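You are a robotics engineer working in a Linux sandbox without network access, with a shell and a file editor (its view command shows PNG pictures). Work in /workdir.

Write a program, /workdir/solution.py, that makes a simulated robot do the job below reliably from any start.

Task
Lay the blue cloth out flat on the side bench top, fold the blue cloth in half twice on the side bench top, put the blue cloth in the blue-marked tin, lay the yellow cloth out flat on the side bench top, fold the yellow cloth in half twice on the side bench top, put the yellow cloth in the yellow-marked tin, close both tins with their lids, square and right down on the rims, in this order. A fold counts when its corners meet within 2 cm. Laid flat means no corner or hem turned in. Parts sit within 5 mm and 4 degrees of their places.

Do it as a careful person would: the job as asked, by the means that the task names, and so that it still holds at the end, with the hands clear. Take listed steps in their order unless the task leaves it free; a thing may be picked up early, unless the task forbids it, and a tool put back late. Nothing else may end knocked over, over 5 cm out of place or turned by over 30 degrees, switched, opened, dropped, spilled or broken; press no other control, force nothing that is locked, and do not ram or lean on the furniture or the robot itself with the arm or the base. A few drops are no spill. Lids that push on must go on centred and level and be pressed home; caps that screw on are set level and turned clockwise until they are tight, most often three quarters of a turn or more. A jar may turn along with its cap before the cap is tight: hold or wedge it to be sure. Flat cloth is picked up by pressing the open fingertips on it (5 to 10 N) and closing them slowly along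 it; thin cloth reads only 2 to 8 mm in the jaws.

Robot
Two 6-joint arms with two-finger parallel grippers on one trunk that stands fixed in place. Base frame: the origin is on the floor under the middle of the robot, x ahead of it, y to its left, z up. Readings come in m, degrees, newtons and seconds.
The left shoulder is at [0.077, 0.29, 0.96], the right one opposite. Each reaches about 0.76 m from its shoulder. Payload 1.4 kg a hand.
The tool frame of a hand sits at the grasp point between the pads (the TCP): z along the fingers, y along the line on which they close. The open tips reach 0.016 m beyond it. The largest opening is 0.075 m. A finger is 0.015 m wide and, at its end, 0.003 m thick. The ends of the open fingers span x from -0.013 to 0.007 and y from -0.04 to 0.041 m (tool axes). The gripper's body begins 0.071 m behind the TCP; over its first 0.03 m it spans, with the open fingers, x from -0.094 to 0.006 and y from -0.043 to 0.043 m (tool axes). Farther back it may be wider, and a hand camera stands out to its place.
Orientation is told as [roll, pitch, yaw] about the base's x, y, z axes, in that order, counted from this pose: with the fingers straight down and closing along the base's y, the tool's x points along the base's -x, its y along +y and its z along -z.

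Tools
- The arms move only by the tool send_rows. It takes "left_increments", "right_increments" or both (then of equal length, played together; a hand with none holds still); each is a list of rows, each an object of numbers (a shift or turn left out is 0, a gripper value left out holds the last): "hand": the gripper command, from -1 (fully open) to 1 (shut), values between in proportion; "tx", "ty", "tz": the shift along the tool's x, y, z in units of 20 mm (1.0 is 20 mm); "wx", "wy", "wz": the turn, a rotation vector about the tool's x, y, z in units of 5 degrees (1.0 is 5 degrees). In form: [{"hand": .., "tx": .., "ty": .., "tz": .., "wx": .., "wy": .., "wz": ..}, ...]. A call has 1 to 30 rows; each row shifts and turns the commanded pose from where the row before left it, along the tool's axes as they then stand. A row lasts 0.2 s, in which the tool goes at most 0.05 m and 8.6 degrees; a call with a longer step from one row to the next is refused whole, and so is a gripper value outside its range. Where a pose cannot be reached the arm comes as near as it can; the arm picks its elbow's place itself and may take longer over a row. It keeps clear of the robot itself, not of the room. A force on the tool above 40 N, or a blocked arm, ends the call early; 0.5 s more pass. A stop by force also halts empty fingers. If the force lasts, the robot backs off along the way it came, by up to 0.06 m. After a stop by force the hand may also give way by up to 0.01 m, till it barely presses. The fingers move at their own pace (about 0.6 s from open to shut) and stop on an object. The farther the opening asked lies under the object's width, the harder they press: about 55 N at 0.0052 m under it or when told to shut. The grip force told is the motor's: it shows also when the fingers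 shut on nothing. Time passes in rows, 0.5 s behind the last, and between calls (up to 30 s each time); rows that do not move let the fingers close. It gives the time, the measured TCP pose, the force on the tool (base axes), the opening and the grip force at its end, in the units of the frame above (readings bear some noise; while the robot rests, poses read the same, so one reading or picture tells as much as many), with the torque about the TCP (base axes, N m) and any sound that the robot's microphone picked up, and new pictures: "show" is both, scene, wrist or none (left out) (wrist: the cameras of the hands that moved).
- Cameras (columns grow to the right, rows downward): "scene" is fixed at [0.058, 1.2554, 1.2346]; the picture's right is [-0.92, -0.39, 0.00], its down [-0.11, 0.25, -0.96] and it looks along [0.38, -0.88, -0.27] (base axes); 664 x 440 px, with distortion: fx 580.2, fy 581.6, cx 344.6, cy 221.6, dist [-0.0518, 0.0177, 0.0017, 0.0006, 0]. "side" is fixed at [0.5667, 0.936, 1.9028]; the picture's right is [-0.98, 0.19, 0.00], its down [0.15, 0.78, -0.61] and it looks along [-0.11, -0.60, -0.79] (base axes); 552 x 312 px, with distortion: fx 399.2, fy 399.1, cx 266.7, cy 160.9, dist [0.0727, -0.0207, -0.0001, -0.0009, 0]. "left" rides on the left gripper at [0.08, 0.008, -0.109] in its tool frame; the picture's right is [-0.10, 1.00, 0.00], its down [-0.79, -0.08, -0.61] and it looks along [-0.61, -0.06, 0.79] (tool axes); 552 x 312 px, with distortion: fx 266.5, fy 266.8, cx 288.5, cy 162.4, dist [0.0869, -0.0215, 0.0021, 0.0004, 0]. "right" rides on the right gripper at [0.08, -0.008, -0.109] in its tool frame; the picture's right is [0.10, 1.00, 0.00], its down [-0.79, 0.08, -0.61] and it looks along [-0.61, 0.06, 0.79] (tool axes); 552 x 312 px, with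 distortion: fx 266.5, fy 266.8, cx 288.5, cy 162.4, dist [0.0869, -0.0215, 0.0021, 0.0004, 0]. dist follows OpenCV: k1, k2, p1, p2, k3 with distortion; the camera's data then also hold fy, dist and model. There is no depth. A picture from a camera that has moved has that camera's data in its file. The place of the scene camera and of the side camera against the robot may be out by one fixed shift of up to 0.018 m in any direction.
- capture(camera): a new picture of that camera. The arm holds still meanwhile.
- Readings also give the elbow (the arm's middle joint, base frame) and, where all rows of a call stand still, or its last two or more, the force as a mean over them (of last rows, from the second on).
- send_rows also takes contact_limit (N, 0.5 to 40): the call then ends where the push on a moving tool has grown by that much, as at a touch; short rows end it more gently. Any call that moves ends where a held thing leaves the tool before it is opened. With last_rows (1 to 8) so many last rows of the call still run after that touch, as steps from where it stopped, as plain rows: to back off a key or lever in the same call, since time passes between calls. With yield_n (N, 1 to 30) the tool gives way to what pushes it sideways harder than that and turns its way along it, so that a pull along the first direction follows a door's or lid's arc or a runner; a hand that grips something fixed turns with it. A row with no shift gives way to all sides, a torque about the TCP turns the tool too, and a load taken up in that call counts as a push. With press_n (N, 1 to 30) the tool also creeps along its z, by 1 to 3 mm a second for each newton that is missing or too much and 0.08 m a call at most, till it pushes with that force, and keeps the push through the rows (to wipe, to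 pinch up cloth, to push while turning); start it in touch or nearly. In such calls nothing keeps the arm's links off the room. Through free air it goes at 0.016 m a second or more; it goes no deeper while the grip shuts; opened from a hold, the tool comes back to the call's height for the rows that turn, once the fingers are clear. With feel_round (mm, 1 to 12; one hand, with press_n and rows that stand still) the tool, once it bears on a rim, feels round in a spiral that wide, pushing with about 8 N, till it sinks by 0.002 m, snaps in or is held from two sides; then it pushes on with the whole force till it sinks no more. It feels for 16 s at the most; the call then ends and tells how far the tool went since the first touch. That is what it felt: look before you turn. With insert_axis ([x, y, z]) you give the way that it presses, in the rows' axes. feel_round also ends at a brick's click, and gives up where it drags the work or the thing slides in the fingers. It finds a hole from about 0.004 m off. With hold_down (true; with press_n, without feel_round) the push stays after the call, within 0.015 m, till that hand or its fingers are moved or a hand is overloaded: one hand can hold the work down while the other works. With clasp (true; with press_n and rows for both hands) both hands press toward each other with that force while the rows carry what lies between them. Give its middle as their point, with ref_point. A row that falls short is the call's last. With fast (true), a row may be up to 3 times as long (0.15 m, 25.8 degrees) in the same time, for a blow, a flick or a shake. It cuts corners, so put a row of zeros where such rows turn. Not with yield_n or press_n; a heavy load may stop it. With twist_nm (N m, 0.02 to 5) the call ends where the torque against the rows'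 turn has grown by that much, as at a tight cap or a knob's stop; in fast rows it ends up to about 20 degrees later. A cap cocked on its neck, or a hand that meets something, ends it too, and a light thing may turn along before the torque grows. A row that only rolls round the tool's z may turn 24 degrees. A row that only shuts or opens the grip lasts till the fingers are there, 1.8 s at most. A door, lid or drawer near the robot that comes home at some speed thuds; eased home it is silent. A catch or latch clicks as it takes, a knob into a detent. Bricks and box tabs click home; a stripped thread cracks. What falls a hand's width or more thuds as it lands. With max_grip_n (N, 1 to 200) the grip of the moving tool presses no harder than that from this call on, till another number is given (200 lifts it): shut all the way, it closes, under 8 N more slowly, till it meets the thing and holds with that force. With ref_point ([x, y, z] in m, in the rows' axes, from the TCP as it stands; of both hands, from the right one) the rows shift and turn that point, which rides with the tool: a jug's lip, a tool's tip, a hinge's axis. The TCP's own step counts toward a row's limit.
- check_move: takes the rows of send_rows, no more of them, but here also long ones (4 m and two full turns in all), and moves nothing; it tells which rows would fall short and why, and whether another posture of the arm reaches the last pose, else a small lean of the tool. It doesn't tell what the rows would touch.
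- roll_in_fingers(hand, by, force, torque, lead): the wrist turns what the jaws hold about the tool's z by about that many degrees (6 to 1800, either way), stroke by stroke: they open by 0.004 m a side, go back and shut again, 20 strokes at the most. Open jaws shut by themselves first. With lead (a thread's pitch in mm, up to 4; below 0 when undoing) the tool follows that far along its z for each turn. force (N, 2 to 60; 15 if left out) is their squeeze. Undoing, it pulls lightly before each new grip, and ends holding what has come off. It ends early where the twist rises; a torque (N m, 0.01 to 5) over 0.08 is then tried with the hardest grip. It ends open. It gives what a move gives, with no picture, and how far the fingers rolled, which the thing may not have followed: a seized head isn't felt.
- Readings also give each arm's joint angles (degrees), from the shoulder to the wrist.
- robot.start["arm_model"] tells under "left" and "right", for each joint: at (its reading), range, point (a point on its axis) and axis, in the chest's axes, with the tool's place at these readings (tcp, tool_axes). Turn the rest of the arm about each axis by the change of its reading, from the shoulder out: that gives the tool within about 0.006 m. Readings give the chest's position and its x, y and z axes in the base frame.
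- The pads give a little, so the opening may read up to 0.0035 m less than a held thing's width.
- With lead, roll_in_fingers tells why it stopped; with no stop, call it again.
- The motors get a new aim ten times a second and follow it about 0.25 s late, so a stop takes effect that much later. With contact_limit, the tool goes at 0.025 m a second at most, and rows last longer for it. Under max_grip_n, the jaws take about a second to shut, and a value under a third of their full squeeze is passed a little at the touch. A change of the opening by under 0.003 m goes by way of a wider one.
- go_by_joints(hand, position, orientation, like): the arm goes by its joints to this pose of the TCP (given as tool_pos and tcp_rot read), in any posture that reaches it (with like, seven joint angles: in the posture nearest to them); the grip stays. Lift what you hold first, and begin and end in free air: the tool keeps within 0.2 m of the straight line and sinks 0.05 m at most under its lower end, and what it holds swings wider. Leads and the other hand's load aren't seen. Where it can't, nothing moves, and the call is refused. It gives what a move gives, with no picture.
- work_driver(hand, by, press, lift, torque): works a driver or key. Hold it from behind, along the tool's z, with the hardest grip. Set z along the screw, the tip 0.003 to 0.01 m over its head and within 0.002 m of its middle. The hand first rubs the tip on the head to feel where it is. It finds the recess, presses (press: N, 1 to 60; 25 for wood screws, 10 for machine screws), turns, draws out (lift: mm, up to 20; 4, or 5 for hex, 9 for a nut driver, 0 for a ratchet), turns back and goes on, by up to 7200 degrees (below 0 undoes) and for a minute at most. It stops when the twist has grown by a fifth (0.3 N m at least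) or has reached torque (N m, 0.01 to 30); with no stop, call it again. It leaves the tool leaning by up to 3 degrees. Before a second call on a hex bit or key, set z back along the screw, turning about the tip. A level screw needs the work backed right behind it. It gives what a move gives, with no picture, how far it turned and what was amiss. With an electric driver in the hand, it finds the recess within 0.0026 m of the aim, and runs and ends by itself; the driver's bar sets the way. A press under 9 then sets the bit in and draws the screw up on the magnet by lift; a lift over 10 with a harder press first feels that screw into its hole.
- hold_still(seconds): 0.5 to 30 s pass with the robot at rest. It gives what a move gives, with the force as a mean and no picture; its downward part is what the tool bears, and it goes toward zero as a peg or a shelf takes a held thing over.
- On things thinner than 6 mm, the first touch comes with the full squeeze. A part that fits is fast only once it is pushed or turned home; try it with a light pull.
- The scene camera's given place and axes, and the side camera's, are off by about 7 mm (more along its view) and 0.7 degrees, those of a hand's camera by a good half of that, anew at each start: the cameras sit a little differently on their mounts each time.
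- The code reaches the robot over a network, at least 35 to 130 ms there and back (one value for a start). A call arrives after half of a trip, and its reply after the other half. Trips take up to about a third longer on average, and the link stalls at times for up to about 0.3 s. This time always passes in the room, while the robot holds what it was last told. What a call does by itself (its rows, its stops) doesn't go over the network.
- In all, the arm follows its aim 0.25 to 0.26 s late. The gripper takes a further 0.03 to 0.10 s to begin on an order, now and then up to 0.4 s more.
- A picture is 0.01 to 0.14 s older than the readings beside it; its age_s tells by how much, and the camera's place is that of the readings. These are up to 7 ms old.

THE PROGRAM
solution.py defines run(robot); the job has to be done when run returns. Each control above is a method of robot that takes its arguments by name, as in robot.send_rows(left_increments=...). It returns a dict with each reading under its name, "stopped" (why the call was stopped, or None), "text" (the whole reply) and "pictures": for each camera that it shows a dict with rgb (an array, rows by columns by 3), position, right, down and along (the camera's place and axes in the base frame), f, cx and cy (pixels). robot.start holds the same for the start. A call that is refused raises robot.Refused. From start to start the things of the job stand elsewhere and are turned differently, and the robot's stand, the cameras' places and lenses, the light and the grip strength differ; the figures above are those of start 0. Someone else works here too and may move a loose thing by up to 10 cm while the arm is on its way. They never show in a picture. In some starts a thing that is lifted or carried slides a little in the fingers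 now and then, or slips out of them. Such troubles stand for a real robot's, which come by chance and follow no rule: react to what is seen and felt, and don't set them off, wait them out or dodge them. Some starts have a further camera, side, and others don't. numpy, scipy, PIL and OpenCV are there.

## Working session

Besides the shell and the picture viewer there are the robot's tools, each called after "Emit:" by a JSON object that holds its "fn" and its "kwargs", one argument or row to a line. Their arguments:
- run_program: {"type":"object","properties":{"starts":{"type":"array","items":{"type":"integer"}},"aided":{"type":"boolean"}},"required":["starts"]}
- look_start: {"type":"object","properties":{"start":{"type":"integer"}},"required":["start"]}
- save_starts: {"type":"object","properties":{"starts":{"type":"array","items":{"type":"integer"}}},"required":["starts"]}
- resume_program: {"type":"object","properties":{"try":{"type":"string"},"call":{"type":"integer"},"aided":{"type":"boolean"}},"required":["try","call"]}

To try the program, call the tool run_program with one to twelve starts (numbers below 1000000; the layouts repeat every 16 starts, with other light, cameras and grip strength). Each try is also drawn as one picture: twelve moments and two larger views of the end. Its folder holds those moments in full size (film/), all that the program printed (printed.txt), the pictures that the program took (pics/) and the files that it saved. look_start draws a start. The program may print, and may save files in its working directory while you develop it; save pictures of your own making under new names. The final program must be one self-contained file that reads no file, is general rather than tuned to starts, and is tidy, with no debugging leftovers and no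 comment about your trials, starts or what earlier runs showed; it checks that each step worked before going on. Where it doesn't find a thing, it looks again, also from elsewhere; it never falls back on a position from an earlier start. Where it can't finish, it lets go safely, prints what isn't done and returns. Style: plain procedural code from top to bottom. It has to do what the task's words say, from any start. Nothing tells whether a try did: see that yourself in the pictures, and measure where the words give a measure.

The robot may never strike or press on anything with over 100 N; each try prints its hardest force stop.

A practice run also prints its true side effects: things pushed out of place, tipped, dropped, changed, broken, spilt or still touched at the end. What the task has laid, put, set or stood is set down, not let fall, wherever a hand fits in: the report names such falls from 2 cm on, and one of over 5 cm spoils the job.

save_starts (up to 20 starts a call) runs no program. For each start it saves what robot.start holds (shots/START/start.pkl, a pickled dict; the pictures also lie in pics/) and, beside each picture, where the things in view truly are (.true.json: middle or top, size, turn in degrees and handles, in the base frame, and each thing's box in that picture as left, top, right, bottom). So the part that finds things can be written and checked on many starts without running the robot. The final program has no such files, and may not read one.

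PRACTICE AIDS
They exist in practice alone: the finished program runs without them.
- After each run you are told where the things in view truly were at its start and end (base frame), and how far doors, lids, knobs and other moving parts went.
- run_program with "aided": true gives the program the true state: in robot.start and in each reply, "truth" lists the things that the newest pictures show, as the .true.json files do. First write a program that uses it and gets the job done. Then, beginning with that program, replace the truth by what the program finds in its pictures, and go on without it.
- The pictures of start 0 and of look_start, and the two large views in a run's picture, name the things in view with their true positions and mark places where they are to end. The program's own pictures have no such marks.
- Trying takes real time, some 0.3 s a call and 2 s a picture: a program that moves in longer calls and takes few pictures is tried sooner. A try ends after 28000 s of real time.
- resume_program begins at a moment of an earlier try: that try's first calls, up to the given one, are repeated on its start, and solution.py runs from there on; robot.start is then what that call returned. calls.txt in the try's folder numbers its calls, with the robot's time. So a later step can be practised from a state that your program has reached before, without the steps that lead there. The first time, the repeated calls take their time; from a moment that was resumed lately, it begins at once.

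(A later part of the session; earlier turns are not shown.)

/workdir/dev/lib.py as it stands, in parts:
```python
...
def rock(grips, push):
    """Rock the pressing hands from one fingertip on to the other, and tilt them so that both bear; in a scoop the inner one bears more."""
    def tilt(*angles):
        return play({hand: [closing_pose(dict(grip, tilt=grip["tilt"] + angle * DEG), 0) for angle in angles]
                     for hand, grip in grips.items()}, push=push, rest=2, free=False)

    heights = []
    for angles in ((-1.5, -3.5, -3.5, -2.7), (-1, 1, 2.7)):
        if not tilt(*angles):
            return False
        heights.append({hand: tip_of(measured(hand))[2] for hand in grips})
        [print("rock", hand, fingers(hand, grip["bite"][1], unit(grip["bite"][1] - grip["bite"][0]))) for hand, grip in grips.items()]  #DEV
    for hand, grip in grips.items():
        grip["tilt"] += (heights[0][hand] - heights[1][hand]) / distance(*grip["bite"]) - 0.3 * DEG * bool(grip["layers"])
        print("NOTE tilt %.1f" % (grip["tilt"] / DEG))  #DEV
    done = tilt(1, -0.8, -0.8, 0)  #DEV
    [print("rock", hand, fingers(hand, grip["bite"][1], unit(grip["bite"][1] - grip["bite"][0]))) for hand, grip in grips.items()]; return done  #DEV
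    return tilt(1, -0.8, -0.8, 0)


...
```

Emit:
{"fn": "run_program", "kwargs": {
  "starts": [32,33,34,36,38,39,40,41,43,45,46,47],
  "aided": true
}}

```text
start 32: the program ran to its end; ended at 1534 s after 838 calls; force stops 0; side effects: none; picture: runs/085_start32/film.png
truly, at the start (base frame, m): blue cloth middle [0.391, 0.293, 0.744], its own corners [[0.364, 0.39, 0.733], [0.393, 0.325, 0.731], [0.427, 0.254, 0.742], [0.334, 0.336, 0.731]], 29% lying open; side bench top top [0.534, -0.04, 0.73], turned -90.0 degrees; blue-marked tin top [0.404, -0.22, 0.733], turned -90.0 degrees; yellow cloth middle [0.631, 0.311, 0.746], its own corners [[0.539, 0.385, 0.738], [0.576, 0.339, 0.731], [0.733, 0.276, 0.731], [0.698, 0.356, 0.732]], 30% lying open; yellow-marked tin top [0.586, -0.22, 0.733], turned -90.0 degrees; square tin lid middle [0.395, -0.431, 0.747], turned -93.0 degrees; square tin lid middle [0.638, -0.43, 0.747], turned 92.0 degrees; strapped tin pair middle [0.495, -0.22, 0.75], turned -90.0 degrees
truly, at the end (base frame, m): blue cloth middle [0.418, 0.065, 0.732], its own corners [[0.524, 0.195, 0.739], [0.541, -0.042, 0.731], [0.308, -0.059, 0.731], [0.298, 0.178, 0.731]], 95% lying open; side bench top top [0.534, -0.04, 0.73], turned -90.0 degrees; blue-marked tin top [0.404, -0.22, 0.733], turned -90.0 degrees; yellow cloth middle [0.631, 0.311, 0.746], its own corners [[0.539, 0.385, 0.738], [0.576, 0.339, 0.731], [0.733, 0.276, 0.731], [0.698, 0.356, 0.732]], 30% lying open; yellow-marked tin top [0.586, -0.22, 0.733], turned -90.0 degrees; square tin lid middle [0.395, -0.431, 0.747], turned -93.0 degrees; square tin lid middle [0.638, -0.43, 0.747], turned 92.0 degrees; strapped tin pair middle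 [0.495, -0.22, 0.75], turned -90.0 degrees

start 33: the program ran to its end; ended at 1583 s after 887 calls; force stops 0; side effects: none; picture: runs/085_start33/film.png
truly, at the start (base frame, m): blue cloth middle [0.357, 0.35, 0.745], its own corners [[0.324, 0.455, 0.731], [0.368, 0.383, 0.731], [0.375, 0.291, 0.76], [0.292, 0.393, 0.731]], 31% lying open; side bench top top [0.534, 0.01, 0.73], turned -90.0 degrees; blue-marked tin top [0.404, -0.17, 0.733], turned -90.0 degrees; yellow cloth middle [0.638, 0.291, 0.746], its own corners [[0.534, 0.35, 0.735], [0.576, 0.297, 0.731], [0.74, 0.247, 0.731], [0.714, 0.344, 0.731]], 32% lying open; yellow-marked tin top [0.586, -0.17, 0.733], turned -90.0 degrees; square tin lid middle [0.395, -0.374, 0.747], turned -80.0 degrees; square tin lid middle [0.666, -0.364, 0.747], turned -92.0 degrees; strapped tin pair middle [0.495, -0.17, 0.75], turned -90.0 degrees
truly, at the end (base frame, m): blue cloth middle [0.411, 0.076, 0.734], its own corners [[0.364, 0.138, 0.734], [0.357, 0.13, 0.733], [0.352, 0.127, 0.745], [0.356, 0.136, 0.735]], 27% lying open; side bench top top [0.534, 0.01, 0.73], turned -90.0 degrees; blue-marked tin top [0.404, -0.17, 0.733], turned -90.0 degrees; yellow cloth middle [0.638, 0.291, 0.746], its own corners [[0.534, 0.35, 0.735], [0.576, 0.297, 0.731], [0.74, 0.247, 0.731], [0.714, 0.344, 0.731]], 32% lying open; yellow-marked tin top [0.586, -0.17, 0.733], turned -90.0 degrees; square tin lid middle [0.395, -0.374, 0.747], turned -80.0 degrees; square tin lid middle [0.666, -0.364, 0.747], turned -92.0 degrees; strapped tin pair middle [0.495, -0.17, 0.75], turned -90.0 degrees

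start 34: the program ran to its end; ended at 1519 s after 791 calls; force stops 0; side effects: none; picture: runs/085_start34/film.png
truly, at the start (base frame, m): blue cloth middle [0.307, 0.226, 0.745], its own corners [[0.269, 0.335, 0.731], [0.321, 0.257, 0.731], [0.359, 0.08, 0.731], [0.24, 0.247, 0.733]], 42% lying open; side bench top top [0.484, -0.04, 0.73], turned -90.0 degrees; blue-marked tin top [0.354, -0.22, 0.733], turned -90.0 degrees; yellow cloth middle [0.537, 0.342, 0.744], its own corners [[0.426, 0.349, 0.731], [0.479, 0.336, 0.731], [0.64, 0.364, 0.731], [0.564, 0.425, 0.731]], 31% lying open; yellow-marked tin top [0.536, -0.22, 0.733], turned -90.0 degrees; square tin lid middle [0.396, -0.425, 0.747], turned -178.0 degrees; square tin lid middle [0.645, -0.42, 0.747], turned 7.0 degrees; strapped tin pair middle [0.445, -0.22, 0.75], turned -90.0 degrees
truly, at the end (base frame, m): blue cloth middle [0.403, 0.064, 0.733], its own corners [[0.529, -0.047, 0.732], [0.301, -0.037, 0.73], [0.298, 0.122, 0.731], [0.508, 0.192, 0.734]], 91% lying open; side bench top top [0.484, -0.04, 0.73], turned -90.0 degrees; blue-marked tin top [0.354, -0.22, 0.733], turned -90.0 degrees; yellow cloth middle [0.537, 0.342, 0.744], its own corners [[0.426, 0.349, 0.731], [0.479, 0.336, 0.731], [0.64, 0.364, 0.731], [0.564, 0.425, 0.731]], 31% lying open; yellow-marked tin top [0.536, -0.22, 0.733], turned -90.0 degrees; square tin lid middle [0.396, -0.425, 0.747], turned -178.0 degrees; square tin lid middle [0.645, -0.42, 0.747], turned 7.0 degrees; strapped tin pair middle [0.445, -0.22, 0.75], turned -90.0 degrees

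start 36: the program ran to its end; ended at 1620 s after 887 calls; force stops 0; side effects: none; picture: runs/085_start36/film.png
truly, at the start (base frame, m): blue cloth middle [0.264, 0.274, 0.744], its own corners [[0.217, 0.357, 0.731], [0.272, 0.301, 0.731], [0.297, 0.221, 0.746], [0.225, 0.326, 0.731]], 30% lying open; side bench top top [0.434, 0.01, 0.73], turned -90.0 degrees; blue-marked tin top [0.304, -0.17, 0.733], turned -90.0 degrees; yellow cloth middle [0.51, 0.283, 0.744], its own corners [[0.408, 0.342, 0.732], [0.432, 0.307, 0.731], [0.611, 0.282, 0.731], [0.588, 0.325, 0.732]], 27% lying open; yellow-marked tin top [0.486, -0.17, 0.733], turned -90.0 degrees; square tin lid middle [0.279, -0.377, 0.747], turned -93.0 degrees; square tin lid middle [0.581, -0.374, 0.747], turned -97.0 degrees; strapped tin pair middle [0.395, -0.17, 0.75], turned -90.0 degrees
truly, at the end (base frame, m): blue cloth middle [0.297, -0.179, 0.739], its own corners [[0.264, -0.108, 0.735], [0.255, -0.118, 0.735], [0.25, -0.123, 0.739], [0.253, -0.118, 0.756]], 26% lying open; side bench top top [0.434, 0.01, 0.73], turned -90.0 degrees; blue-marked tin top [0.305, -0.173, 0.733], turned -90.0 degrees; yellow cloth middle [0.446, 0.092, 0.734], its own corners [[0.517, 0.005, 0.731], [0.379, -0.016, 0.731], [0.334, 0.083, 0.733], [0.536, 0.158, 0.743]], 64% lying open; yellow-marked tin top [0.487, -0.172, 0.733], turned -90.0 degrees; square tin lid middle [0.279, -0.377, 0.747], turned -93.0 degrees; square tin lid middle [0.581, -0.374, 0.747], turned -97.0 degrees; strapped tin pair middle [0.396, -0.173, 0.75], turned -90.0 degrees

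start 38: the program ran to its end; ended at 1592 s after 901 calls; force stops 0; side effects: none; picture: runs/085_start38/film.png
truly, at the start (base frame, m): blue cloth middle [0.386, 0.224, 0.745], its own corners [[0.341, 0.307, 0.731], [0.382, 0.243, 0.731], [0.387, 0.202, 0.757], [0.324, 0.278, 0.731]], 31% lying open; side bench top top [0.534, -0.14, 0.73], turned -90.0 degrees; blue-marked tin top [0.404, -0.32, 0.733], turned -90.0 degrees; yellow cloth middle [0.571, 0.174, 0.748], its own corners [[0.51, 0.262, 0.731], [0.531, 0.204, 0.731], [0.648, 0.132, 0.733], [0.535, 0.2, 0.758]], 21% lying open; yellow-marked tin top [0.586, -0.32, 0.733], turned -90.0 degrees; square tin lid middle [0.398, -0.525, 0.747], turned -80.0 degrees; square tin lid middle [0.645, -0.525, 0.747], turned -100.0 degrees; strapped tin pair middle [0.495, -0.32, 0.75], turned -90.0 degrees
truly, at the end (base frame, m): blue cloth middle [0.384, -0.003, 0.737], its own corners [[0.344, 0.071, 0.736], [0.326, 0.035, 0.732], [0.329, 0.061, 0.731], [0.325, 0.039, 0.743]], 26% lying open; side bench top top [0.534, -0.14, 0.73], turned -90.0 degrees; blue-marked tin top [0.404, -0.32, 0.733], turned -90.0 degrees; yellow cloth middle [0.564, 0.172, 0.744], its own corners [[0.51, 0.261, 0.731], [0.531, 0.204, 0.731], [0.619, 0.13, 0.751], [0.534, 0.204, 0.756]], 22% lying open; yellow-marked tin top [0.586, -0.32, 0.733], turned -90.0 degrees; square tin lid middle [0.398, -0.525, 0.747], turned -80.0 degrees; square tin lid middle [0.645, -0.525, 0.747], turned -100.0 degrees; strapped tin pair middle [0.495, -0.32, 0.75], turned -90.0 degrees

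start 39: the program ran to its end; ended at 1516 s after 783 calls; force stops 0; side effects: none; picture: runs/085_start39/film.png
truly, at the start (base frame, m): blue cloth middle [0.321, 0.336, 0.748], its own corners [[0.307, 0.439, 0.731], [0.319, 0.364, 0.731], [0.355, 0.255, 0.731], [0.27, 0.391, 0.731]], 30% lying open; side bench top top [0.484, -0.04, 0.73], turned -90.0 degrees; blue-marked tin top [0.354, -0.22, 0.733], turned -90.0 degrees; yellow cloth middle [0.598, 0.325, 0.744], its own corners [[0.49, 0.326, 0.735], [0.536, 0.302, 0.731], [0.724, 0.27, 0.731], [0.629, 0.424, 0.731]], 37% lying open; yellow-marked tin top [0.536, -0.22, 0.733], turned -90.0 degrees; square tin lid middle [0.344, -0.415, 0.747], turned -94.0 degrees; square tin lid middle [0.62, -0.419, 0.747], turned -96.0 degrees; strapped tin pair middle [0.445, -0.22, 0.75], turned -90.0 degrees
truly, at the end (base frame, m): blue cloth middle [0.421, 0.068, 0.732], its own corners [[0.315, 0.204, 0.731], [0.551, 0.169, 0.731], [0.522, -0.067, 0.735], [0.328, -0.004, 0.731]], 95% lying open; side bench top top [0.484, -0.04, 0.73], turned -90.0 degrees; blue-marked tin top [0.354, -0.22, 0.733], turned -90.0 degrees; yellow cloth middle [0.598, 0.325, 0.744], its own corners [[0.49, 0.326, 0.735], [0.536, 0.302, 0.731], [0.724, 0.27, 0.731], [0.629, 0.424, 0.731]], 37% lying open; yellow-marked tin top [0.536, -0.22, 0.733], turned -90.0 degrees; square tin lid middle [0.344, -0.415, 0.747], turned -94.0 degrees; square tin lid middle [0.62, -0.419, 0.747], turned -96.0 degrees; strapped tin pair middle [0.445, -0.22, 0.75], turned -90.0 degrees

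start 40: the program ran to its end; ended at 1532 s after 816 calls; force stops 0; side effects: none; picture: runs/085_start40/film.png
truly, at the start (base frame, m): blue cloth middle [0.331, 0.227, 0.746], its own corners [[0.285, 0.315, 0.731], [0.335, 0.258, 0.731], [0.353, 0.159, 0.772], [0.294, 0.245, 0.731]], 30% lying open; side bench top top [0.434, -0.04, 0.73], turned -90.0 degrees; blue-marked tin top [0.304, -0.22, 0.733], turned -90.0 degrees; yellow cloth middle [0.513, 0.245, 0.747], its own corners [[0.403, 0.266, 0.736], [0.459, 0.249, 0.731], [0.623, 0.255, 0.731], [0.504, 0.289, 0.742]], 26% lying open; yellow-marked tin top [0.486, -0.22, 0.733], turned -90.0 degrees; square tin lid middle [0.299, -0.44, 0.747], turned -90.0 degrees; square tin lid middle [0.565, -0.427, 0.747], turned -99.0 degrees; strapped tin pair middle [0.395, -0.22, 0.75], turned -90.0 degrees
truly, at the end (base frame, m): blue cloth middle [0.307, -0.224, 0.738], its own corners [[0.251, -0.17, 0.743], [0.253, -0.164, 0.748], [0.26, -0.162, 0.735], [0.25, -0.17, 0.735]], 26% lying open; side bench top top [0.434, -0.04, 0.73], turned -90.0 degrees; yellow cloth middle [0.396, 0.022, 0.733], its own corners [[0.338, 0.078, 0.733], [0.339, 0.077, 0.731], [0.341, 0.078, 0.738], [0.341, 0.083, 0.735]], 27% lying open; yellow-marked tin top [0.486, -0.22, 0.733], turned -90.0 degrees; square tin lid middle [0.299, -0.44, 0.747], turned -90.0 degrees; square tin lid middle [0.565, -0.427, 0.747], turned -99.0 degrees; strapped tin pair middle [0.395, -0.22, 0.75], turned -90.0 degrees

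start 41: the program ran to its end; ended at 1574 s after 869 calls; force stops 0; side effects: none; picture: runs/085_start41/film.png
truly, at the start (base frame, m): blue cloth middle [0.427, 0.18, 0.746], its own corners [[0.399, 0.284, 0.731], [0.412, 0.207, 0.731], [0.438, 0.054, 0.78], [0.374, 0.233, 0.731]], 33% lying open; side bench top top [0.534, -0.09, 0.73], turned -90.0 degrees; blue-marked tin top [0.404, -0.27, 0.733], turned -90.0 degrees; yellow cloth middle [0.669, 0.225, 0.744], its own corners [[0.571, 0.286, 0.734], [0.595, 0.222, 0.731], [0.757, 0.194, 0.731], [0.76, 0.288, 0.732]], 38% lying open; yellow-marked tin top [0.586, -0.27, 0.733], turned -90.0 degrees; square tin lid middle [0.384, -0.486, 0.747], turned -95.0 degrees; square tin lid middle [0.652, -0.471, 0.747], turned -98.0 degrees; strapped tin pair middle [0.495, -0.27, 0.75], turned -90.0 degrees
truly, at the end (base frame, m): blue cloth middle [0.405, -0.271, 0.74], its own corners [[0.356, -0.228, 0.751], [0.353, -0.227, 0.751], [0.352, -0.208, 0.74], [0.345, -0.21, 0.735]], 27% lying open; side bench top top [0.534, -0.09, 0.73], turned -90.0 degrees; blue-marked tin top [0.404, -0.266, 0.733], turned -91.0 degrees; yellow cloth middle [0.595, -0.269, 0.739], its own corners [[0.554, -0.208, 0.736], [0.555, -0.217, 0.737], [0.55, -0.206, 0.752], [0.541, -0.219, 0.752]], 25% lying open; yellow-marked tin top [0.586, -0.268, 0.733], turned -91.0 degrees; square tin lid middle [0.405, -0.266, 0.78], turned -90.0 degrees; square tin lid middle [0.588, -0.267, 0.78], turned -90.0 degrees; strapped tin pair middle [0.495, -0.267, 0.75], turned -91.0 degrees

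start 43: the program ran to its end; ended at 1596 s after 858 calls; force stops 0; side effects: none; picture: runs/085_start43/film.png
truly, at the start (base frame, m): blue cloth middle [0.427, 0.161, 0.744], its own corners [[0.383, 0.248, 0.731], [0.421, 0.19, 0.731], [0.448, 0.113, 0.756], [0.365, 0.209, 0.731]], 32% lying open; side bench top top [0.534, -0.14, 0.73], turned -90.0 degrees; blue-marked tin top [0.404, -0.32, 0.733], turned -90.0 degrees; yellow cloth middle [0.651, 0.153, 0.748], its own corners [[0.549, 0.203, 0.735], [0.581, 0.143, 0.731], [0.756, 0.15, 0.731], [0.658, 0.163, 0.762]], 27% lying open; yellow-marked tin top [0.586, -0.32, 0.733], turned -90.0 degrees; square tin lid middle [0.401, -0.534, 0.747], turned -86.0 degrees; square tin lid middle [0.65, -0.509, 0.747], turned -90.0 degrees; strapped tin pair middle [0.495, -0.32, 0.75], turned -90.0 degrees
truly, at the end (base frame, m): blue cloth middle [0.348, -0.068, 0.738], its own corners [[0.478, -0.08, 0.734], [0.398, -0.121, 0.731], [0.355, -0.077, 0.731], [0.347, 0.045, 0.731]], 43% lying open; side bench top top [0.534, -0.14, 0.73], turned -90.0 degrees; blue-marked tin top [0.404, -0.32, 0.733], turned -90.0 degrees; yellow cloth middle [0.651, 0.153, 0.748], its own corners [[0.549, 0.203, 0.735], [0.581, 0.143, 0.731], [0.756, 0.15, 0.731], [0.658, 0.163, 0.762]], 27% lying open; yellow-marked tin top [0.586, -0.32, 0.733], turned -90.0 degrees; square tin lid middle [0.401, -0.534, 0.747], turned -86.0 degrees; square tin lid middle [0.65, -0.509, 0.747], turned -90.0 degrees; strapped tin pair middle [0.495, -0.32, 0.75], turned -90.0 degrees

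start 45: the program ran to its end; ended at 1531 s after 823 calls; force stops 0; side effects: none; picture: runs/085_start45/film.png
truly, at the start (base frame, m): blue cloth middle [0.438, 0.181, 0.746], its own corners [[0.403, 0.288, 0.731], [0.45, 0.211, 0.73], [0.48, 0.13, 0.736], [0.364, 0.218, 0.731]], 31% lying open; side bench top top [0.534, -0.14, 0.73], turned -90.0 degrees; blue-marked tin top [0.404, -0.32, 0.733], turned -90.0 degrees; yellow cloth middle [0.658, 0.204, 0.744], its own corners [[0.538, 0.207, 0.735], [0.596, 0.169, 0.731], [0.761, 0.204, 0.731], [0.698, 0.306, 0.732]], 39% lying open; yellow-marked tin top [0.586, -0.32, 0.733], turned -90.0 degrees; square tin lid middle [0.378, -0.539, 0.747], turned -90.0 degrees; square tin lid middle [0.607, -0.54, 0.747], turned -89.0 degrees; strapped tin pair middle [0.495, -0.32, 0.75], turned -90.0 degrees
truly, at the end (base frame, m): blue cloth middle [0.426, 0.02, 0.732], its own corners [[0.539, -0.103, 0.731], [0.544, 0.135, 0.74], [0.309, 0.139, 0.731], [0.336, -0.068, 0.754]], 95% lying open; side bench top top [0.534, -0.14, 0.73], turned -90.0 degrees; blue-marked tin top [0.404, -0.32, 0.733], turned -90.0 degrees; yellow cloth middle [0.658, 0.204, 0.744], its own corners [[0.538, 0.207, 0.734], [0.596, 0.169, 0.731], [0.761, 0.204, 0.731], [0.698, 0.306, 0.732]], 39% lying open; yellow-marked tin top [0.586, -0.32, 0.733], turned -90.0 degrees; square tin lid middle [0.378, -0.539, 0.747], turned -90.0 degrees; square tin lid middle [0.607, -0.54, 0.747], turned -89.0 degrees; strapped tin pair middle [0.495, -0.32, 0.75], turned -90.0 degrees

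start 46: the program ran to its end; ended at 1524 s after 809 calls; force stops 0; side effects: none; picture: runs/085_start46/film.png
truly, at the start (base frame, m): blue cloth middle [0.389, 0.355, 0.743], its own corners [[0.381, 0.454, 0.732], [0.392, 0.388, 0.731], [0.393, 0.275, 0.744], [0.354, 0.417, 0.731]], 32% lying open; side bench top top [0.484, 0.01, 0.73], turned -90.0 degrees; blue-marked tin top [0.354, -0.17, 0.733], turned -90.0 degrees; yellow cloth middle [0.603, 0.297, 0.744], its own corners [[0.499, 0.353, 0.731], [0.549, 0.311, 0.731], [0.711, 0.254, 0.731], [0.664, 0.37, 0.732]], 35% lying open; yellow-marked tin top [0.536, -0.17, 0.733], turned -90.0 degrees; square tin lid middle [0.375, -0.388, 0.747], turned -94.0 degrees; square tin lid middle [0.612, -0.377, 0.747], turned 99.0 degrees; strapped tin pair middle [0.445, -0.17, 0.75], turned -90.0 degrees
truly, at the end (base frame, m): blue cloth middle [0.354, -0.177, 0.738], its own corners [[0.312, -0.128, 0.757], [0.315, -0.105, 0.74], [0.32, -0.107, 0.736], [0.318, -0.111, 0.735]], 26% lying open; side bench top top [0.484, 0.01, 0.73], turned -90.0 degrees; blue-marked tin top [0.354, -0.17, 0.733], turned -90.0 degrees; yellow cloth middle [0.428, 0.118, 0.731], its own corners [[0.306, 0.243, 0.731], [0.304, -0.003, 0.731], [0.551, -0.006, 0.732], [0.551, 0.238, 0.732]], 100% lying open; yellow-marked tin top [0.536, -0.17, 0.733], turned -90.0 degrees; square tin lid middle [0.375, -0.388, 0.747], turned -94.0 degrees; square tin lid middle [0.612, -0.377, 0.747], turned 99.0 degrees; strapped tin pair middle [0.445, -0.17, 0.75], turned -90.0 degrees

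start 47: the program ran to its end; ended at 1549 s after 801 calls; force stops 0; side effects: none; picture: runs/085_start47/film.png
truly, at the start (base frame, m): blue cloth middle [0.36, 0.285, 0.745], its own corners [[0.453, 0.33, 0.772], [0.318, 0.325, 0.771], [0.284, 0.214, 0.731], [0.431, 0.184, 0.763]], 47% lying open; side bench top top [0.484, -0.04, 0.73], turned -90.0 degrees; blue-marked tin top [0.354, -0.22, 0.733], turned -90.0 degrees; yellow cloth middle [0.518, 0.298, 0.745], its own corners [[0.416, 0.367, 0.731], [0.454, 0.3, 0.73], [0.615, 0.268, 0.731], [0.578, 0.354, 0.731]], 32% lying open; yellow-marked tin top [0.536, -0.22, 0.733], turned -90.0 degrees; square tin lid middle [0.339, -0.428, 0.747], turned -82.0 degrees; square tin lid middle [0.587, -0.415, 0.747], turned -88.0 degrees; strapped tin pair middle [0.445, -0.22, 0.75], turned -90.0 degrees
truly, at the end (base frame, m): blue cloth middle [0.357, -0.228, 0.742], its own corners [[0.301, -0.256, 0.736], [0.327, -0.18, 0.735], [0.309, -0.164, 0.737], [0.303, -0.174, 0.752]], 25% lying open; side bench top top [0.484, -0.04, 0.73], turned -90.0 degrees; blue-marked tin top [0.354, -0.22, 0.733], turned -90.0 degrees; yellow cloth middle [0.434, 0.074, 0.734], its own corners [[0.339, 0.102, 0.737], [0.305, -0.011, 0.731], [0.536, -0.052, 0.731], [0.518, 0.145, 0.741]], 75% lying open; yellow-marked tin top [0.536, -0.22, 0.733], turned -90.0 degrees; square tin lid middle [0.339, -0.428, 0.747], turned -82.0 degrees; square tin lid middle [0.587, -0.415, 0.747], turned -88.0 degrees; strapped tin pair middle [0.445, -0.22, 0.75], turned -90.0 degrees
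```

```bash
cd /workdir/dev; ./O 085 32 33 34 36 38 39 40 41 43 45 46 47 | sed 's/NOTE tilt /t/g; s/ NOTE track \[[^]]*\] \[[^]]*\]//; s/E corner //g; s/ LB 0 [0-9]*//'
```

```text
== 32 |80 S29 P+/11 CUTR r31.6 l29.7 r2.4 l8.1 L |156 S40 P-/7 r1.9 l1.9 L |199 S53 P-/6 r1.1 l1.9 L |244 S65 P-/4 r2.2 l1.9 L |298 S72 P-/4 r1.9 l1.9 L
342 S90 z[4 1 7 1] w40 a[170 101 135 111] g[13 2 8 6] comb0
384 S97 z[3 1 4 1] w15 a[98 111 132 103] g[9 3 5 5] str str
424 S100 z[3 1 3 1] w0 a[107 102 125 103] g[4 1 5 1] t-0.1 t0.9 l6.2 r1.6
   fold1 pairs 12 [330,178,6]+[5,10,5] 34 [351,-64,2]+[-32,11,-1] |471 S51 E 1 [126 251] fill 0.94 s1.00 d10 r15 s1.00 d2 r79 t-0.5 l1.9 LB 264 0 laid back pairs 17 [326,175,4]+[8,13,7] 40 [359,-47,1]+[-40,-1,0] top 26 0.49 [329,-54,43]0.0 |524 S49 E 2 [127 243] fill 0.94 E 1 [127 243] fill 0.94 s1.00 d10 r17 s0.96 d4 r77 t-1.0 l2.4
   drawn all 37 at [333,79] [[-12,-1,4],[-2,11,7],[-8,-3,5],[23,-8,13]] |579 S26 E 2 [121 123] fill 0.95 s0.97 d13 r38 E 1 [121 123] fill 0.95 P-/12 l0.0 l2.2 r1.9 L |646 S28 l1.6 |675 S39 P-/10 r1.9 l6.7 L |721 S60 P+/4 l1.9 r1.6 L
769 S88 z[8 1 1 1] w40 a[109 74 138 163] g[11 3 14 26] comb3
810 S89 z[7 1 1 1] w37 a[119 77 154 142] g[6 2 16 20] comb2 not done: folding and putting away the blue cloth; folding and putting away the yellow cloth; closing the tins
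== 33 |83 S31 P-/7 r1.8 l1.8 L |133 S64 P-/7 r1.8 |165 S67 P+/11 r2.0 l0.0 l1.8 L
229 S90 z[1 1 1 1] w42 a[104 152 148 123] g[7 12 4 9] comb1
271 S95 z[1 1 1 1] w21 a[113 134 115 103] g[5 5 9 5] CUTR str
306 S96 z[2 1 1 1] w18 a[116 119 128 101] g[5 4 7 3] str
332 S100 z[1 1 1 1] w1 a[107 106 108 103] g[2 2 4 1] t-0.3 t-0.9 l1.8 r1.8
   fold1 pairs 18 [333,226,1]+[14,12,0] 12 [339,-17,1]+[-3,11,2] |374 S53 E 1 [123 257] fill 0.95 s1.00 d17 r14 s1.00 d11 r16 t-0.7 l2.5
   drawn all 31 at [352,150] [[-4,-8,26],[7,5,12],[7,7,1],[-10,-5,1]] |430 S25 E 2 [118 126] fill 0.91 s0.43 d1 r242 E 1 [118 126] fill 0.91 l2.0 |467 S38 P+/11 r2.0 l3.0 L |515 S48 P-/5 r2.5 l1.8 L |563 S50 P-/3 r2.0 l1.8 L |615 S53 l0.0 l6.3 |652 S42 P-/5 r2.0 l0.0 l1.8 L
721 S79 z[1 1 1 1] w58 a[113 141 126 129] g[9 7 11 6] P-/3 r2.0 l1.8 L
768 S93 z[3 1 3 1] w15 a[111 91 137 100] g[0 1 7 8] str str
805 S98 z[1 1 2 1] w0 a[108 105 129 94] g[1 1 3 2] t0.5 t-0.4 l2.2 r1.8
   fold1 pairs 13 [345,240,2]+[-8,-10,1] 9 [343,-4,5]+[-2,-8,-4] |846 S50 E 1 [120 248] fill 0.96 s1.00 d12 r14 s0.94 d9 r299 t-0.9 l2.5
   drawn all 20 at [343,131] [[7,5,4],[0,-3,4],[-5,-6,15],[-1,3,5]] not done: folding and putting away the blue cloth; folding and putting away the yellow cloth; closing the tins
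== 34 |80 S42 P-/2 r1.9 l2.2 L
131 S91 z[1 1 1 4] w30 a[96 178 93 97] g[2 4 4 7] str no stance
158 S92 z[2 1 1 5] w27 a[101 163 97 97] g[0 5 3 6] no stance P-/1 r8.1 l1.9 L
207 S92 z[1 1 11 1] w20 a[102 177 92 96] g[1 9 3 1] str str
249 S100 z[1 1 7 1] w-1 a[88 140 93 93] g[0 4 0 1] str
279 S99 z[1 1 7 1] w3 a[96 141 96 94] g[2 3 0 2] t-1.4 t-0.1 l1.9 r1.9
   fold1 pairs 4 [333,187,1]+[-3,2,1] 10 [345,-58,7]+[-8,6,2] |319 S48 E 1 [122 252] fill 0.97 s1.00 d1 r13 s1.00 d5 r14 t-1.3 l8.1
   drawn all 88 at [338,66] [[1,22,1],[-12,-64,8],[12,19,5],[0,23,2]] |377 S32 E 2 [137 157] fill 0.84 E 1 [137 157] fill 0.84 P+/11 l0.0 l1.9 r0.0 r1.9 L |458 S32 l1.5 |487 S41 P+/8 r1.9 l2.2 L |532 S76 P+/10 l1.9 r2.2 L |577 S68 P-/5 r1.9 l1.9 L
622 S84 z[2 0 1 3] w72 a[107 107 172 172] g[4 10 23 19] P+/4 r1.9 CUTR
652 S81 z[1 0 1 3] w74 a[112 100 138 154] g[20 16 17 21] P+/7 l0.0 l1.9 r1.9 L
714 S84 z[1 0 1 3] w59 a[124 109 170 165] g[14 19 7 19] comb3
754 S83 z[1 0 1 3] w70 a[121 104 112 129] g[15 13 7 14] P+/5 l1.9 r1.9 L not done: folding and putting away the blue cloth; folding and putting away the yellow cloth; closing the tins
== 36 |80 S30 P-/12 r3.0 l2.4 L |133 S48 P+/11 r2.4 l1.9 L |184 S56 P-/6 r1.9 l1.6 L
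229 S90 z[3 1 1 1] w28 a[100 99 140 114] g[2 6 7 11] str str
269 S96 z[2 1 1 1] w14 a[111 105 129 115] g[1 3 5 7] str
298 S96 z[2 1 1 1] w5 a[105 103 133 115] g[2 3 5 6] t0.7 t-0.8 l1.9 r1.9
   fold1 pairs 6 [330,209,5]+[6,-2,-1] 4 [331,-31,1]+[4,0,0] |343 S50 E 1 [122 248] fill 0.97 s1.00 d1 r20 s1.00 d2 r22 t-1.0 l6.5
   drawn all 31 at [324,98] [[-5,5,2],[11,9,4],[-4,-15,16],[-3,1,16]] |401 S26 E 2 [124 126] fill 0.96 s1.00 d17 r27 E 1 [124 126] fill 0.96 P-/12 l2.2 r1.9 L |453 S31 l0.0 l0.0 l6.7 |508 S35 P+/12 l2.2 r1.6 L |565 S78 w54 a[156 125 139 105] g[23 4 6 3] comb0
606 S91 z[1 1 4 1] w14 a[125 103 115 104] g[13 3 7 3] str str
644 S98 z[1 1 6 1] w1 a[108 98 98 103] g[3 0 2 0] t0.1 t-1.0 l1.9 r1.9
   fold1 pairs 6 [332,215,2]+[5,-4,-1] 8 [331,-30,1]+[8,-1,0] |685 S50 E 1 [126 246] fill 0.96 s1.00 d1 r23 s1.00 d1 r18 t-0.6 l6.5
   drawn all 23 at [331,97] [[0,9,3],[5,7,1],[-5,-11,5],[0,-5,20]] |740 S27 E 2 [122 125] fill 0.98 s0.90 d15 r23 t-1.7 r3.5
   stowed all 26 at [246,-114] [[8,9,5],[0,-1,5],[-5,-6,9],[-2,-1,26]] in tin? 0 [True, True, True] |799 S28 l1.6 |833 S43 P+/6 r1.9 l0.0 l2.2 L not done: folding and putting away the yellow cloth; closing the tins
== 38 |80 S31 P-/7 r1.6 l2.1 L
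135 S94 z[1 1 15 1] w27 a[152 118 95 127] g[16 6 5 9] comb0
173 S95 z[1 1 14 1] w23 a[135 115 102 112] g[12 6 2 6] str str
213 S100 z[1 1 13 1] w0 a[107 125 97 125] g[6 4 0 3] t-0.7 t0.6 l1.8 r1.8
   fold1 pairs 3 [333,164,1]+[3,-1,1] 13 [336,-83,2]+[0,6,12] |257 S53 E 1 [121 250] fill 0.99 s1.00 d1 r13 s1.00 d4 r13 t-0.3 l2.3
   drawn all 21 at [348,81] [[-6,-1,1],[1,10,12],[10,-7,3],[-4,-2,2]] |312 S26 E 2 [123 124] fill 0.96 s1.00 d5 r23 t-1.8 r2.3 LB 264 0 laid back all 29 at [341,73] [[-5,-5,1],[3,20,10],[3,-8,3],[0,-6,2]] top 18 0.27 [379,87,47]0.0 |372 S27 E 2 [125 128] fill 0.95 s0.99 d3 r22 t-1.0 r7.8 LB 264 0 laid back all 40 at [340,74] [[-3,-9,1],[9,27,1],[-3,-6,2],[-2,-11,2]] top 19 0.26 [378,88,47]0.0 |429 S26 E 2 [124 135] fill 0.92 E 1 [124 135] fill 0.92 P-/7 r3.4 ISTF |466 S28 l1.8 |499 S52 P+/11 l2.1 r1.8 L |541 S72 P-/5 l7.0 r1.8 L
587 S87 z[10 4 11 1] w51 a[120 104 89 175] g[8 7 2 29] comb3
628 S94 z[10 1 17 1] w29 a[108 143 99 168] g[5 8 6 26] comb3
667 S94 z[10 1 17 1] w14 a[101 115 106 144] g[5 6 6 14] str str
707 S97 z[7 1 17 1] w9 a[100 129 97 103] g[3 3 8 11] t0.7 t0.9 l1.8 r7.8
   fold1 pairs 18 [335,143,6]+[-3,17,-5] 16 [348,-93,7]+[-11,10,5] |752 S51 E 1 [121 255] fill 0.96 s1.00 d20 r24 s1.00 d12 r14 t-0.7 l1.8 LB 264 0 laid back pairs 18 [335,139,7]+[-4,16,-6] 16 [349,-90,8]+[-9,12,4] top 14 0.51 [350,-94,45]0.0 |807 S51 E 2 [122 251] fill 0.95 E 1 [122 251] fill 0.95 s0.80 d21 r23 s0.52 d14 r58 t-0.5 l2.1 LB 255 9 laid back pairs 27 [334,125,3]+[-4,27,-2] 16 [351,-91,9]+[-11,11,1] top 18 0.5 [353,-88,47]0.0 |857 S50 E 2 [121 244] fill 0.95 E 1 [121 244] fill 0.95 s1.00 d3 r109 s1.00 d3 r16 t-0.7 l2.3
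   drawn all 41 at [340,53] [[13,20,8],[-5,-17,2],[-2,9,1],[-6,-13,13]] not done: folding and putting away the blue cloth; folding and putting away the yellow cloth; closing the tins
== 39 |80 S30 P-/12 ISTF CUTR |101 S30 P-/11 r1.9 l1.9 L |148 S64 P-/7 r1.5 l1.9 L |198 S62 P-/5 r1.9 l0.0 l1.9 L
257 S84 z[1 1 1 23] w79 a[165 112 175 128] g[4 12 17 14] P-/3 r2.3 l1.9 L
301 S83 z[1 1 1 1] w67 a[133 103 177 95] g[2 11 14 7] P-/4 r2.3 l1.1 L
353 S84 z[9 1 1 1] w62 a[154 110 179 109] g[2 9 17 14] P+/5 r0.0 r1.9 l1.9 L
410 S87 z[1 1 1 1] w72 a[163 128 165 103] g[21 6 21 19] P-/4 r1.9 l1.9 L
456 S85 z[1 1 1 1] w66 a[136 113 176 93] g[17 7 10 11] P-/4 r1.9 l1.9 L
504 S90 z[1 1 1 3] w58 a[144 123 178 96] g[19 11 15 6] comb2
545 S91 z[1 1 1 1] w42 a[103 167 116 120] g[4 21 7 5] comb1
584 S92 z[1 1 1 1] w44 a[175 121 161 116] g[22 9 7 4] P+/2 r1.5 l2.3 L
628 S93 z[1 1 1 1] w38 a[155 111 119 104] g[22 3 6 3] comb0
669 S96 z[1 1 1 1] w32 a[161 108 124 102] g[24 3 7 3] comb0
708 S95 z[1 1 1 1] w26 a[160 102 120 99] g[25 3 5 3] P+/2 r1.9 l1.9 L
755 S92 z[1 1 4 1] w55 a[177 96 134 103] g[23 2 8 5] comb0 not done: folding and putting away the blue cloth; folding and putting away the yellow cloth; closing the tins
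== 40 |80 S30 P+/12 r6.5 l3.4 L |130 S42 P+/10 r2.6 l2.1 L |177 S45 P-/9 l1.8 r1.8 L
228 S82 z[1 1 19 7] w63 a[121 175 94 114] g[6 17 1 7] P-/5 l2.1 r0.0 r1.8 L
286 S94 z[1 1 1 7] w28 a[121 167 94 104] g[10 18 1 1] comb1
326 S87 z[1 1 1 7] w43 a[125 102 128 110] g[7 0 5 10] no stance str
354 S88 z[1 1 1 7] w42 a[138 94 117 112] g[7 1 4 7] no stance P+/2 r1.6 l2.1 L
402 S94 z[3 1 1 6] w17 a[127 112 109 107] g[10 3 5 5] str str
442 S99 z[3 1 1 6] w-1 a[103 103 115 99] g[2 1 2 2] t-1.3 t1.0 l1.8 r1.8
   fold1 pairs 6 [338,170,1]+[-5,2,3] 8 [337,-76,1]+[-6,4,4] |486 S49 E 1 [124 246] fill 0.98 s1.00 d3 r12 s0.85 d6 r13 t-0.8 l3.1
   drawn all 22 at [330,62] [[-6,-8,11],[-1,-2,19],[0,5,2],[8,5,1]] |541 S27 E 2 [122 127] fill 0.97 s0.98 d13 r18 t-1.7 r2.6
   stowed all 15 at [251,-163] [[-2,-4,13],[-1,2,18],[6,5,5],[-3,-4,5]] in tin? 0 [True, True, True] |597 S26 l2.1 |630 S33 P-/10 r1.0 l0.0 l1.8 L
687 S92 z[4 16 1 5] w18 a[105 99 129 103] g[3 0 9 7] str str
731 S98 z[3 12 2 5] w-2 a[104 103 124 97] g[1 0 6 2] t-0.7 t-0.8 l1.8 r1.8
   fold1 pairs 9 [328,180,9]+[3,2,-8] 6 [336,-63,6]+[3,2,-5] |773 S49 E 1 [127 252] fill 0.97 s1.00 d3 r13 s1.00 d3 r14 t-0.3 l6.2
   drawn all 8 at [336,83] [[-2,-1,3],[-1,-2,1],[1,-1,8],[1,4,6]] not done: folding and putting away the yellow cloth; closing the tins
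== 41 |80 S33 P-/5 r2.0 l2.3 L |129 S76 w79 a[106 165 92 105] g[2 15 5 4] P-/4 r2.3 l2.0 L
175 S81 z[1 1 3 1] w110 a[108 168 103 98] g[13 17 7 12] P-/3 r2.3 l2.0 L
227 S83 z[1 1 3 1] w50 a[120 176 93 109] g[1 15 4 2] comb1
266 S87 z[1 1 4 1] w39 a[172 97 115 105] g[7 2 3 8] str str
308 S100 z[1 1 4 1] w7 a[109 101 114 115] g[2 1 5 5] t0.9 t-0.4 l1.7 r1.7
   fold1 pairs 9 [339,161,1]+[-6,-5,5] 6 [339,-85,1]+[-5,3,0] |349 S53 E 1 [123 250] fill 0.97 s1.00 d3 r23 s1.00 d5 r22 t-0.4 l3.0
   drawn all 17 at [343,66] [[2,-5,15],[0,-2,15],[-3,3,6],[1,5,1]] |403 S27 E 2 [124 124] fill 0.96 s1.00 d8 r18 t-0.9 r2.6 LB 4 260
   stowed all 26 at [349,-219] [[4,-9,21],[2,-8,21],[1,10,10],[-7,8,5]] in tin? 0 [True, True, True] |459 S38 l3.6 |494 S35 P-/11 r1.7 l1.7 L |543 S47 P+/5 r2.0 l2.3 L
588 S86 z[36 0 1 3] w36 a[105 118 79 134] g[7 7 8 19] str str
629 S90 z[5 1 1 3] w16 a[103 98 105 118] g[2 0 3 11] str
655 S97 z[4 1 1 3] w9 a[97 100 107 116] g[1 2 0 12] t-0.5 t-0.5 l1.7 r1.7
   fold1 pairs 18 [338,158,1]+[2,-18,1] 8 [340,-88,1]+[-7,3,2] |694 S51 E 1 [126 254] fill 0.96 s0.57 d15 r17 s1.00 d6 r15 t-1.7 l3.0
   drawn all 21 at [340,57] [[-2,4,1],[8,-9,2],[-6,7,8],[0,-1,14]] |747 S27 E 2 [125 126] fill 0.98 s0.96 d11 r21 t-1.5 r6.6
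   stowed all 23 at [548,-210] [[4,4,6],[6,-4,7],[-1,6,22],[-9,-6,22]] in tin? 0 [True, True, True] lid corners [4.9 4.7 4.6 5.4] lid corners [3.5 3.1 3.3 3.8] all steps done
== 43 |80 S32 P-/6 r2.1 l1.8 L |124 S63 P+/2 r1.4 l2.1 L |178 S69 P-/2 r1.8 l0.0 l1.8 L
239 S92 z[1 1 2 1] w9 a[106 107 104 131] g[0 2 8 2] str str
276 S97 z[1 1 6 1] w0 a[100 100 111 114] g[1 1 2 1] t-0.0 t-0.2 l1.8 r6.6
   fold1 pairs 17 [332,165,1]+[-3,-11,12] 27 [326,-81,1]+[26,-6,0] |321 S52 E 1 [125 250] fill 0.96 s1.00 d11 r12 s1.00 d24 r872 t-1.4 l2.4
   drawn all 30 at [335,70] [[-4,13,2],[17,1,9],[-9,-13,5],[-3,-1,1]] |378 S25 E 2 [124 125] fill 0.90 s1.00 d2 r22 t-1.8 r3.2 LB 247 17 laid back all 41 at [336,66] [[-6,27,1],[21,0,1],[-9,-14,4],[-5,-13,1]] top 24 0.26 [363,81,47]0.0 |434 S26 E 2 [124 135] fill 0.90 E 1 [124 135] fill 0.90 P-/7 l0.0 l0.0 l1.8 r1.8 L |512 S64 P+/6 l2.1 CUTR |540 S60 P+/11 r1.8 l3.2 L |591 S57 P-/5 l2.1 r1.8 L
635 S90 z[3 1 13 4] w58 a[179 90 173 108] g[31 8 17 11] comb0
676 S93 z[3 11 13 1] w11 a[122 96 120 99] g[10 3 7 5] str str
717 S98 z[3 7 9 1] w-1 a[124 88 95 100] g[4 0 1 2] t-0.6 t-1.6 l1.8 r1.8
   fold1 pairs 9 [328,161,1]+[9,-3,0] 3 [331,-80,1]+[2,-2,0] |760 S51 E 1 [123 251] fill 0.96 s1.00 d3 r13 s1.00 d2 r15 t-0.7 l3.2
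   drawn all 41 at [320,53] [[-7,6,3],[14,12,1],[-2,-22,18],[-5,3,15]] |815 S27 E 2 [126 127] fill 0.94 s1.00 d20 r25 E 1 [126 127] fill 0.94 P-/11 r1.8 l1.8 L not done: folding and putting away the blue cloth; folding and putting away the yellow cloth; closing the tins
== 45 |80 S31 P-/7 r1.1 l2.1 |128 S20 P-/12 r2.0 l1.5 L |186 S45 P+/5 r1.8 l2.2 L |231 S66 P+/4 r1.8 l2.0 L |275 S72 P+/5 r1.6 l1.9 L
323 S81 z[1 10 1 22] w101 a[178 120 137 177] g[31 9 16 8] P+/5 r1.8 l2.1 L
369 S88 z[3 10 1 22] w55 a[178 113 122 105] g[27 8 8 11] comb0
411 S95 z[3 10 1 22] w50 a[174 112 97 110] g[28 4 5 7] comb0
454 S94 z[3 13 1 21] w26 a[179 105 113 120] g[28 3 6 7] P+/2 r1.9 l2.2 L
500 S89 z[8 14 1 20] w39 a[176 73 122 115] g[29 5 9 6] comb0
541 S94 z[8 13 1 23] w31 a[173 92 145 109] g[28 6 9 4] comb0
583 S94 z[8 14 1 23] w34 a[171 88 115 110] g[27 5 9 5] P+/3 l2.0 r1.9 L
627 S95 z[4 9 1 22] w37 a[169 117 119 130] g[26 4 7 6] comb0
667 S95 z[6 10 1 24] w30 a[178 106 129 122] g[28 2 5 5] comb0
707 S94 z[6 9 1 24] w26 a[175 104 113 116] g[27 2 8 6] P+/2 r1.6 l2.1 L
753 S97 z[1 11 1 23] w38 a[176 107 115 114] g[27 3 4 6] comb0
795 S96 z[1 10 1 24] w35 a[170 92 138 108] g[27 3 6 5] comb0 not done: folding and putting away the blue cloth; folding and putting away the yellow cloth; closing the tins
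== 46 |83 S32 P+/11 r3.1 l1.6 L |133 S44 P-/7 l2.3 r2.3 L |180 S57 P-/4 r2.0 l2.0 L
231 S81 z[1 11 16 2] w54 a[167 172 103 113] g[12 14 5 4] comb0
272 S79 z[1 11 10 2] w55 a[150 173 103 114] g[9 14 6 3] comb1
311 S92 z[1 8 3 2] w31 a[152 110 123 94] g[7 4 1 6] CUTR str
344 S93 z[1 8 3 2] w29 a[150 112 119 99] g[7 2 0 4] str
371 S98 z[1 1 3 3] w2 a[106 119 110 99] g[8 2 1 0] t-0.4 t-1.1 l2.0 r2.3
   fold1 pairs 7 [337,235,1]+[-6,-2,4] 6 [338,-9,1]+[-1,6,0] |411 S52 E 1 [121 246] fill 0.97 s1.00 d2 r12 s1.00 d3 r15 t-1.2 l2.3
   drawn all 14 at [334,134] [[5,0,13],[-1,0,12],[-3,0,1],[0,-1,1]] |465 S27 E 2 [120 125] fill 0.96 s1.00 d8 r11 t-2.9 r7.4
   stowed all 31 at [287,-116] [[-4,-15,27],[-1,8,10],[4,6,6],[2,2,5]] in tin? 0 [True, True, True] |521 S35 l1.6 |558 S46 P-/9 r2.3 l2.7 L |603 S56 P-/7 l2.0 r2.3 L |657 S72 P+/1 l2.0 r0.0 r2.0 L
716 S93 z[2 1 2 1] w25 a[166 111 108 108] g[14 11 3 1] comb0
757 S95 z[1 1 2 3] w6 a[129 104 108 108] g[6 7 4 1] str str
796 S100 z[1 1 1 2] w-3 a[150 102 113 96] g[2 3 4 0] str not done: folding and putting away the yellow cloth; closing the tins
== 47 |80 S47 P-/13 CUTR r2.1 r2.1 l8.0 L |143 S69 P+/5 r1.4 l2.1 L
186 S95 z[3 1 1 5] w43 a[103 85 172 126] g[6 4 20 8] comb2
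224 S92 z[3 1 1 1] w25 a[113 104 102 118] g[8 7 2 6] str str
264 S97 z[3 1 1 1] w3 a[105 101 97 103] g[1 1 1 2] t-0.6 t-0.7 l1.8 r1.8
   fold1 pairs 7 [335,194,1]+[-6,-3,0] 9 [339,-53,1]+[-8,4,0] |313 S49 E 1 [124 249] fill 0.97 s1.00 d2 r18 s1.00 d3 r13 t-1.5 l6.3
   drawn all 19 at [333,91] [[2,2,1],[-4,2,2],[-1,0,5],[3,-5,18]] |367 S27 E 2 [121 124] fill 0.98 s0.99 d8 r16 t-1.6 r2.4
   stowed all 92 at [304,-187] [[-8,-63,6],[17,14,5],[-2,29,7],[-7,19,22]] in tin? 0 [True, True, True] |421 S32 l1.8 |450 S35 P-/10 r1.8 l1.8 L |498 S75 P+/8 l8.0 r1.8 L |542 S73 P+/3 l1.8 r2.1 L |591 S70 P-/7 r1.8 l2.1 L
639 S79 z[6 1 1 11] w60 a[124 140 140 156] g[7 11 8 1] P+/4 l2.1 r1.8 L |685 S77 w61 a[122 125 100 110] g[8 9 0 1] P-/5 l2.4 r2.1 L |729 S77 w62 a[121 109 96 109] g[8 8 4 0] P+/5 l2.1 r1.8 L |772 S75 w64 a[125 116 129 109] g[8 11 3 4] P+/6 l2.4 r1.8 L not done: folding and putting away the yellow cloth; closing the tins
```

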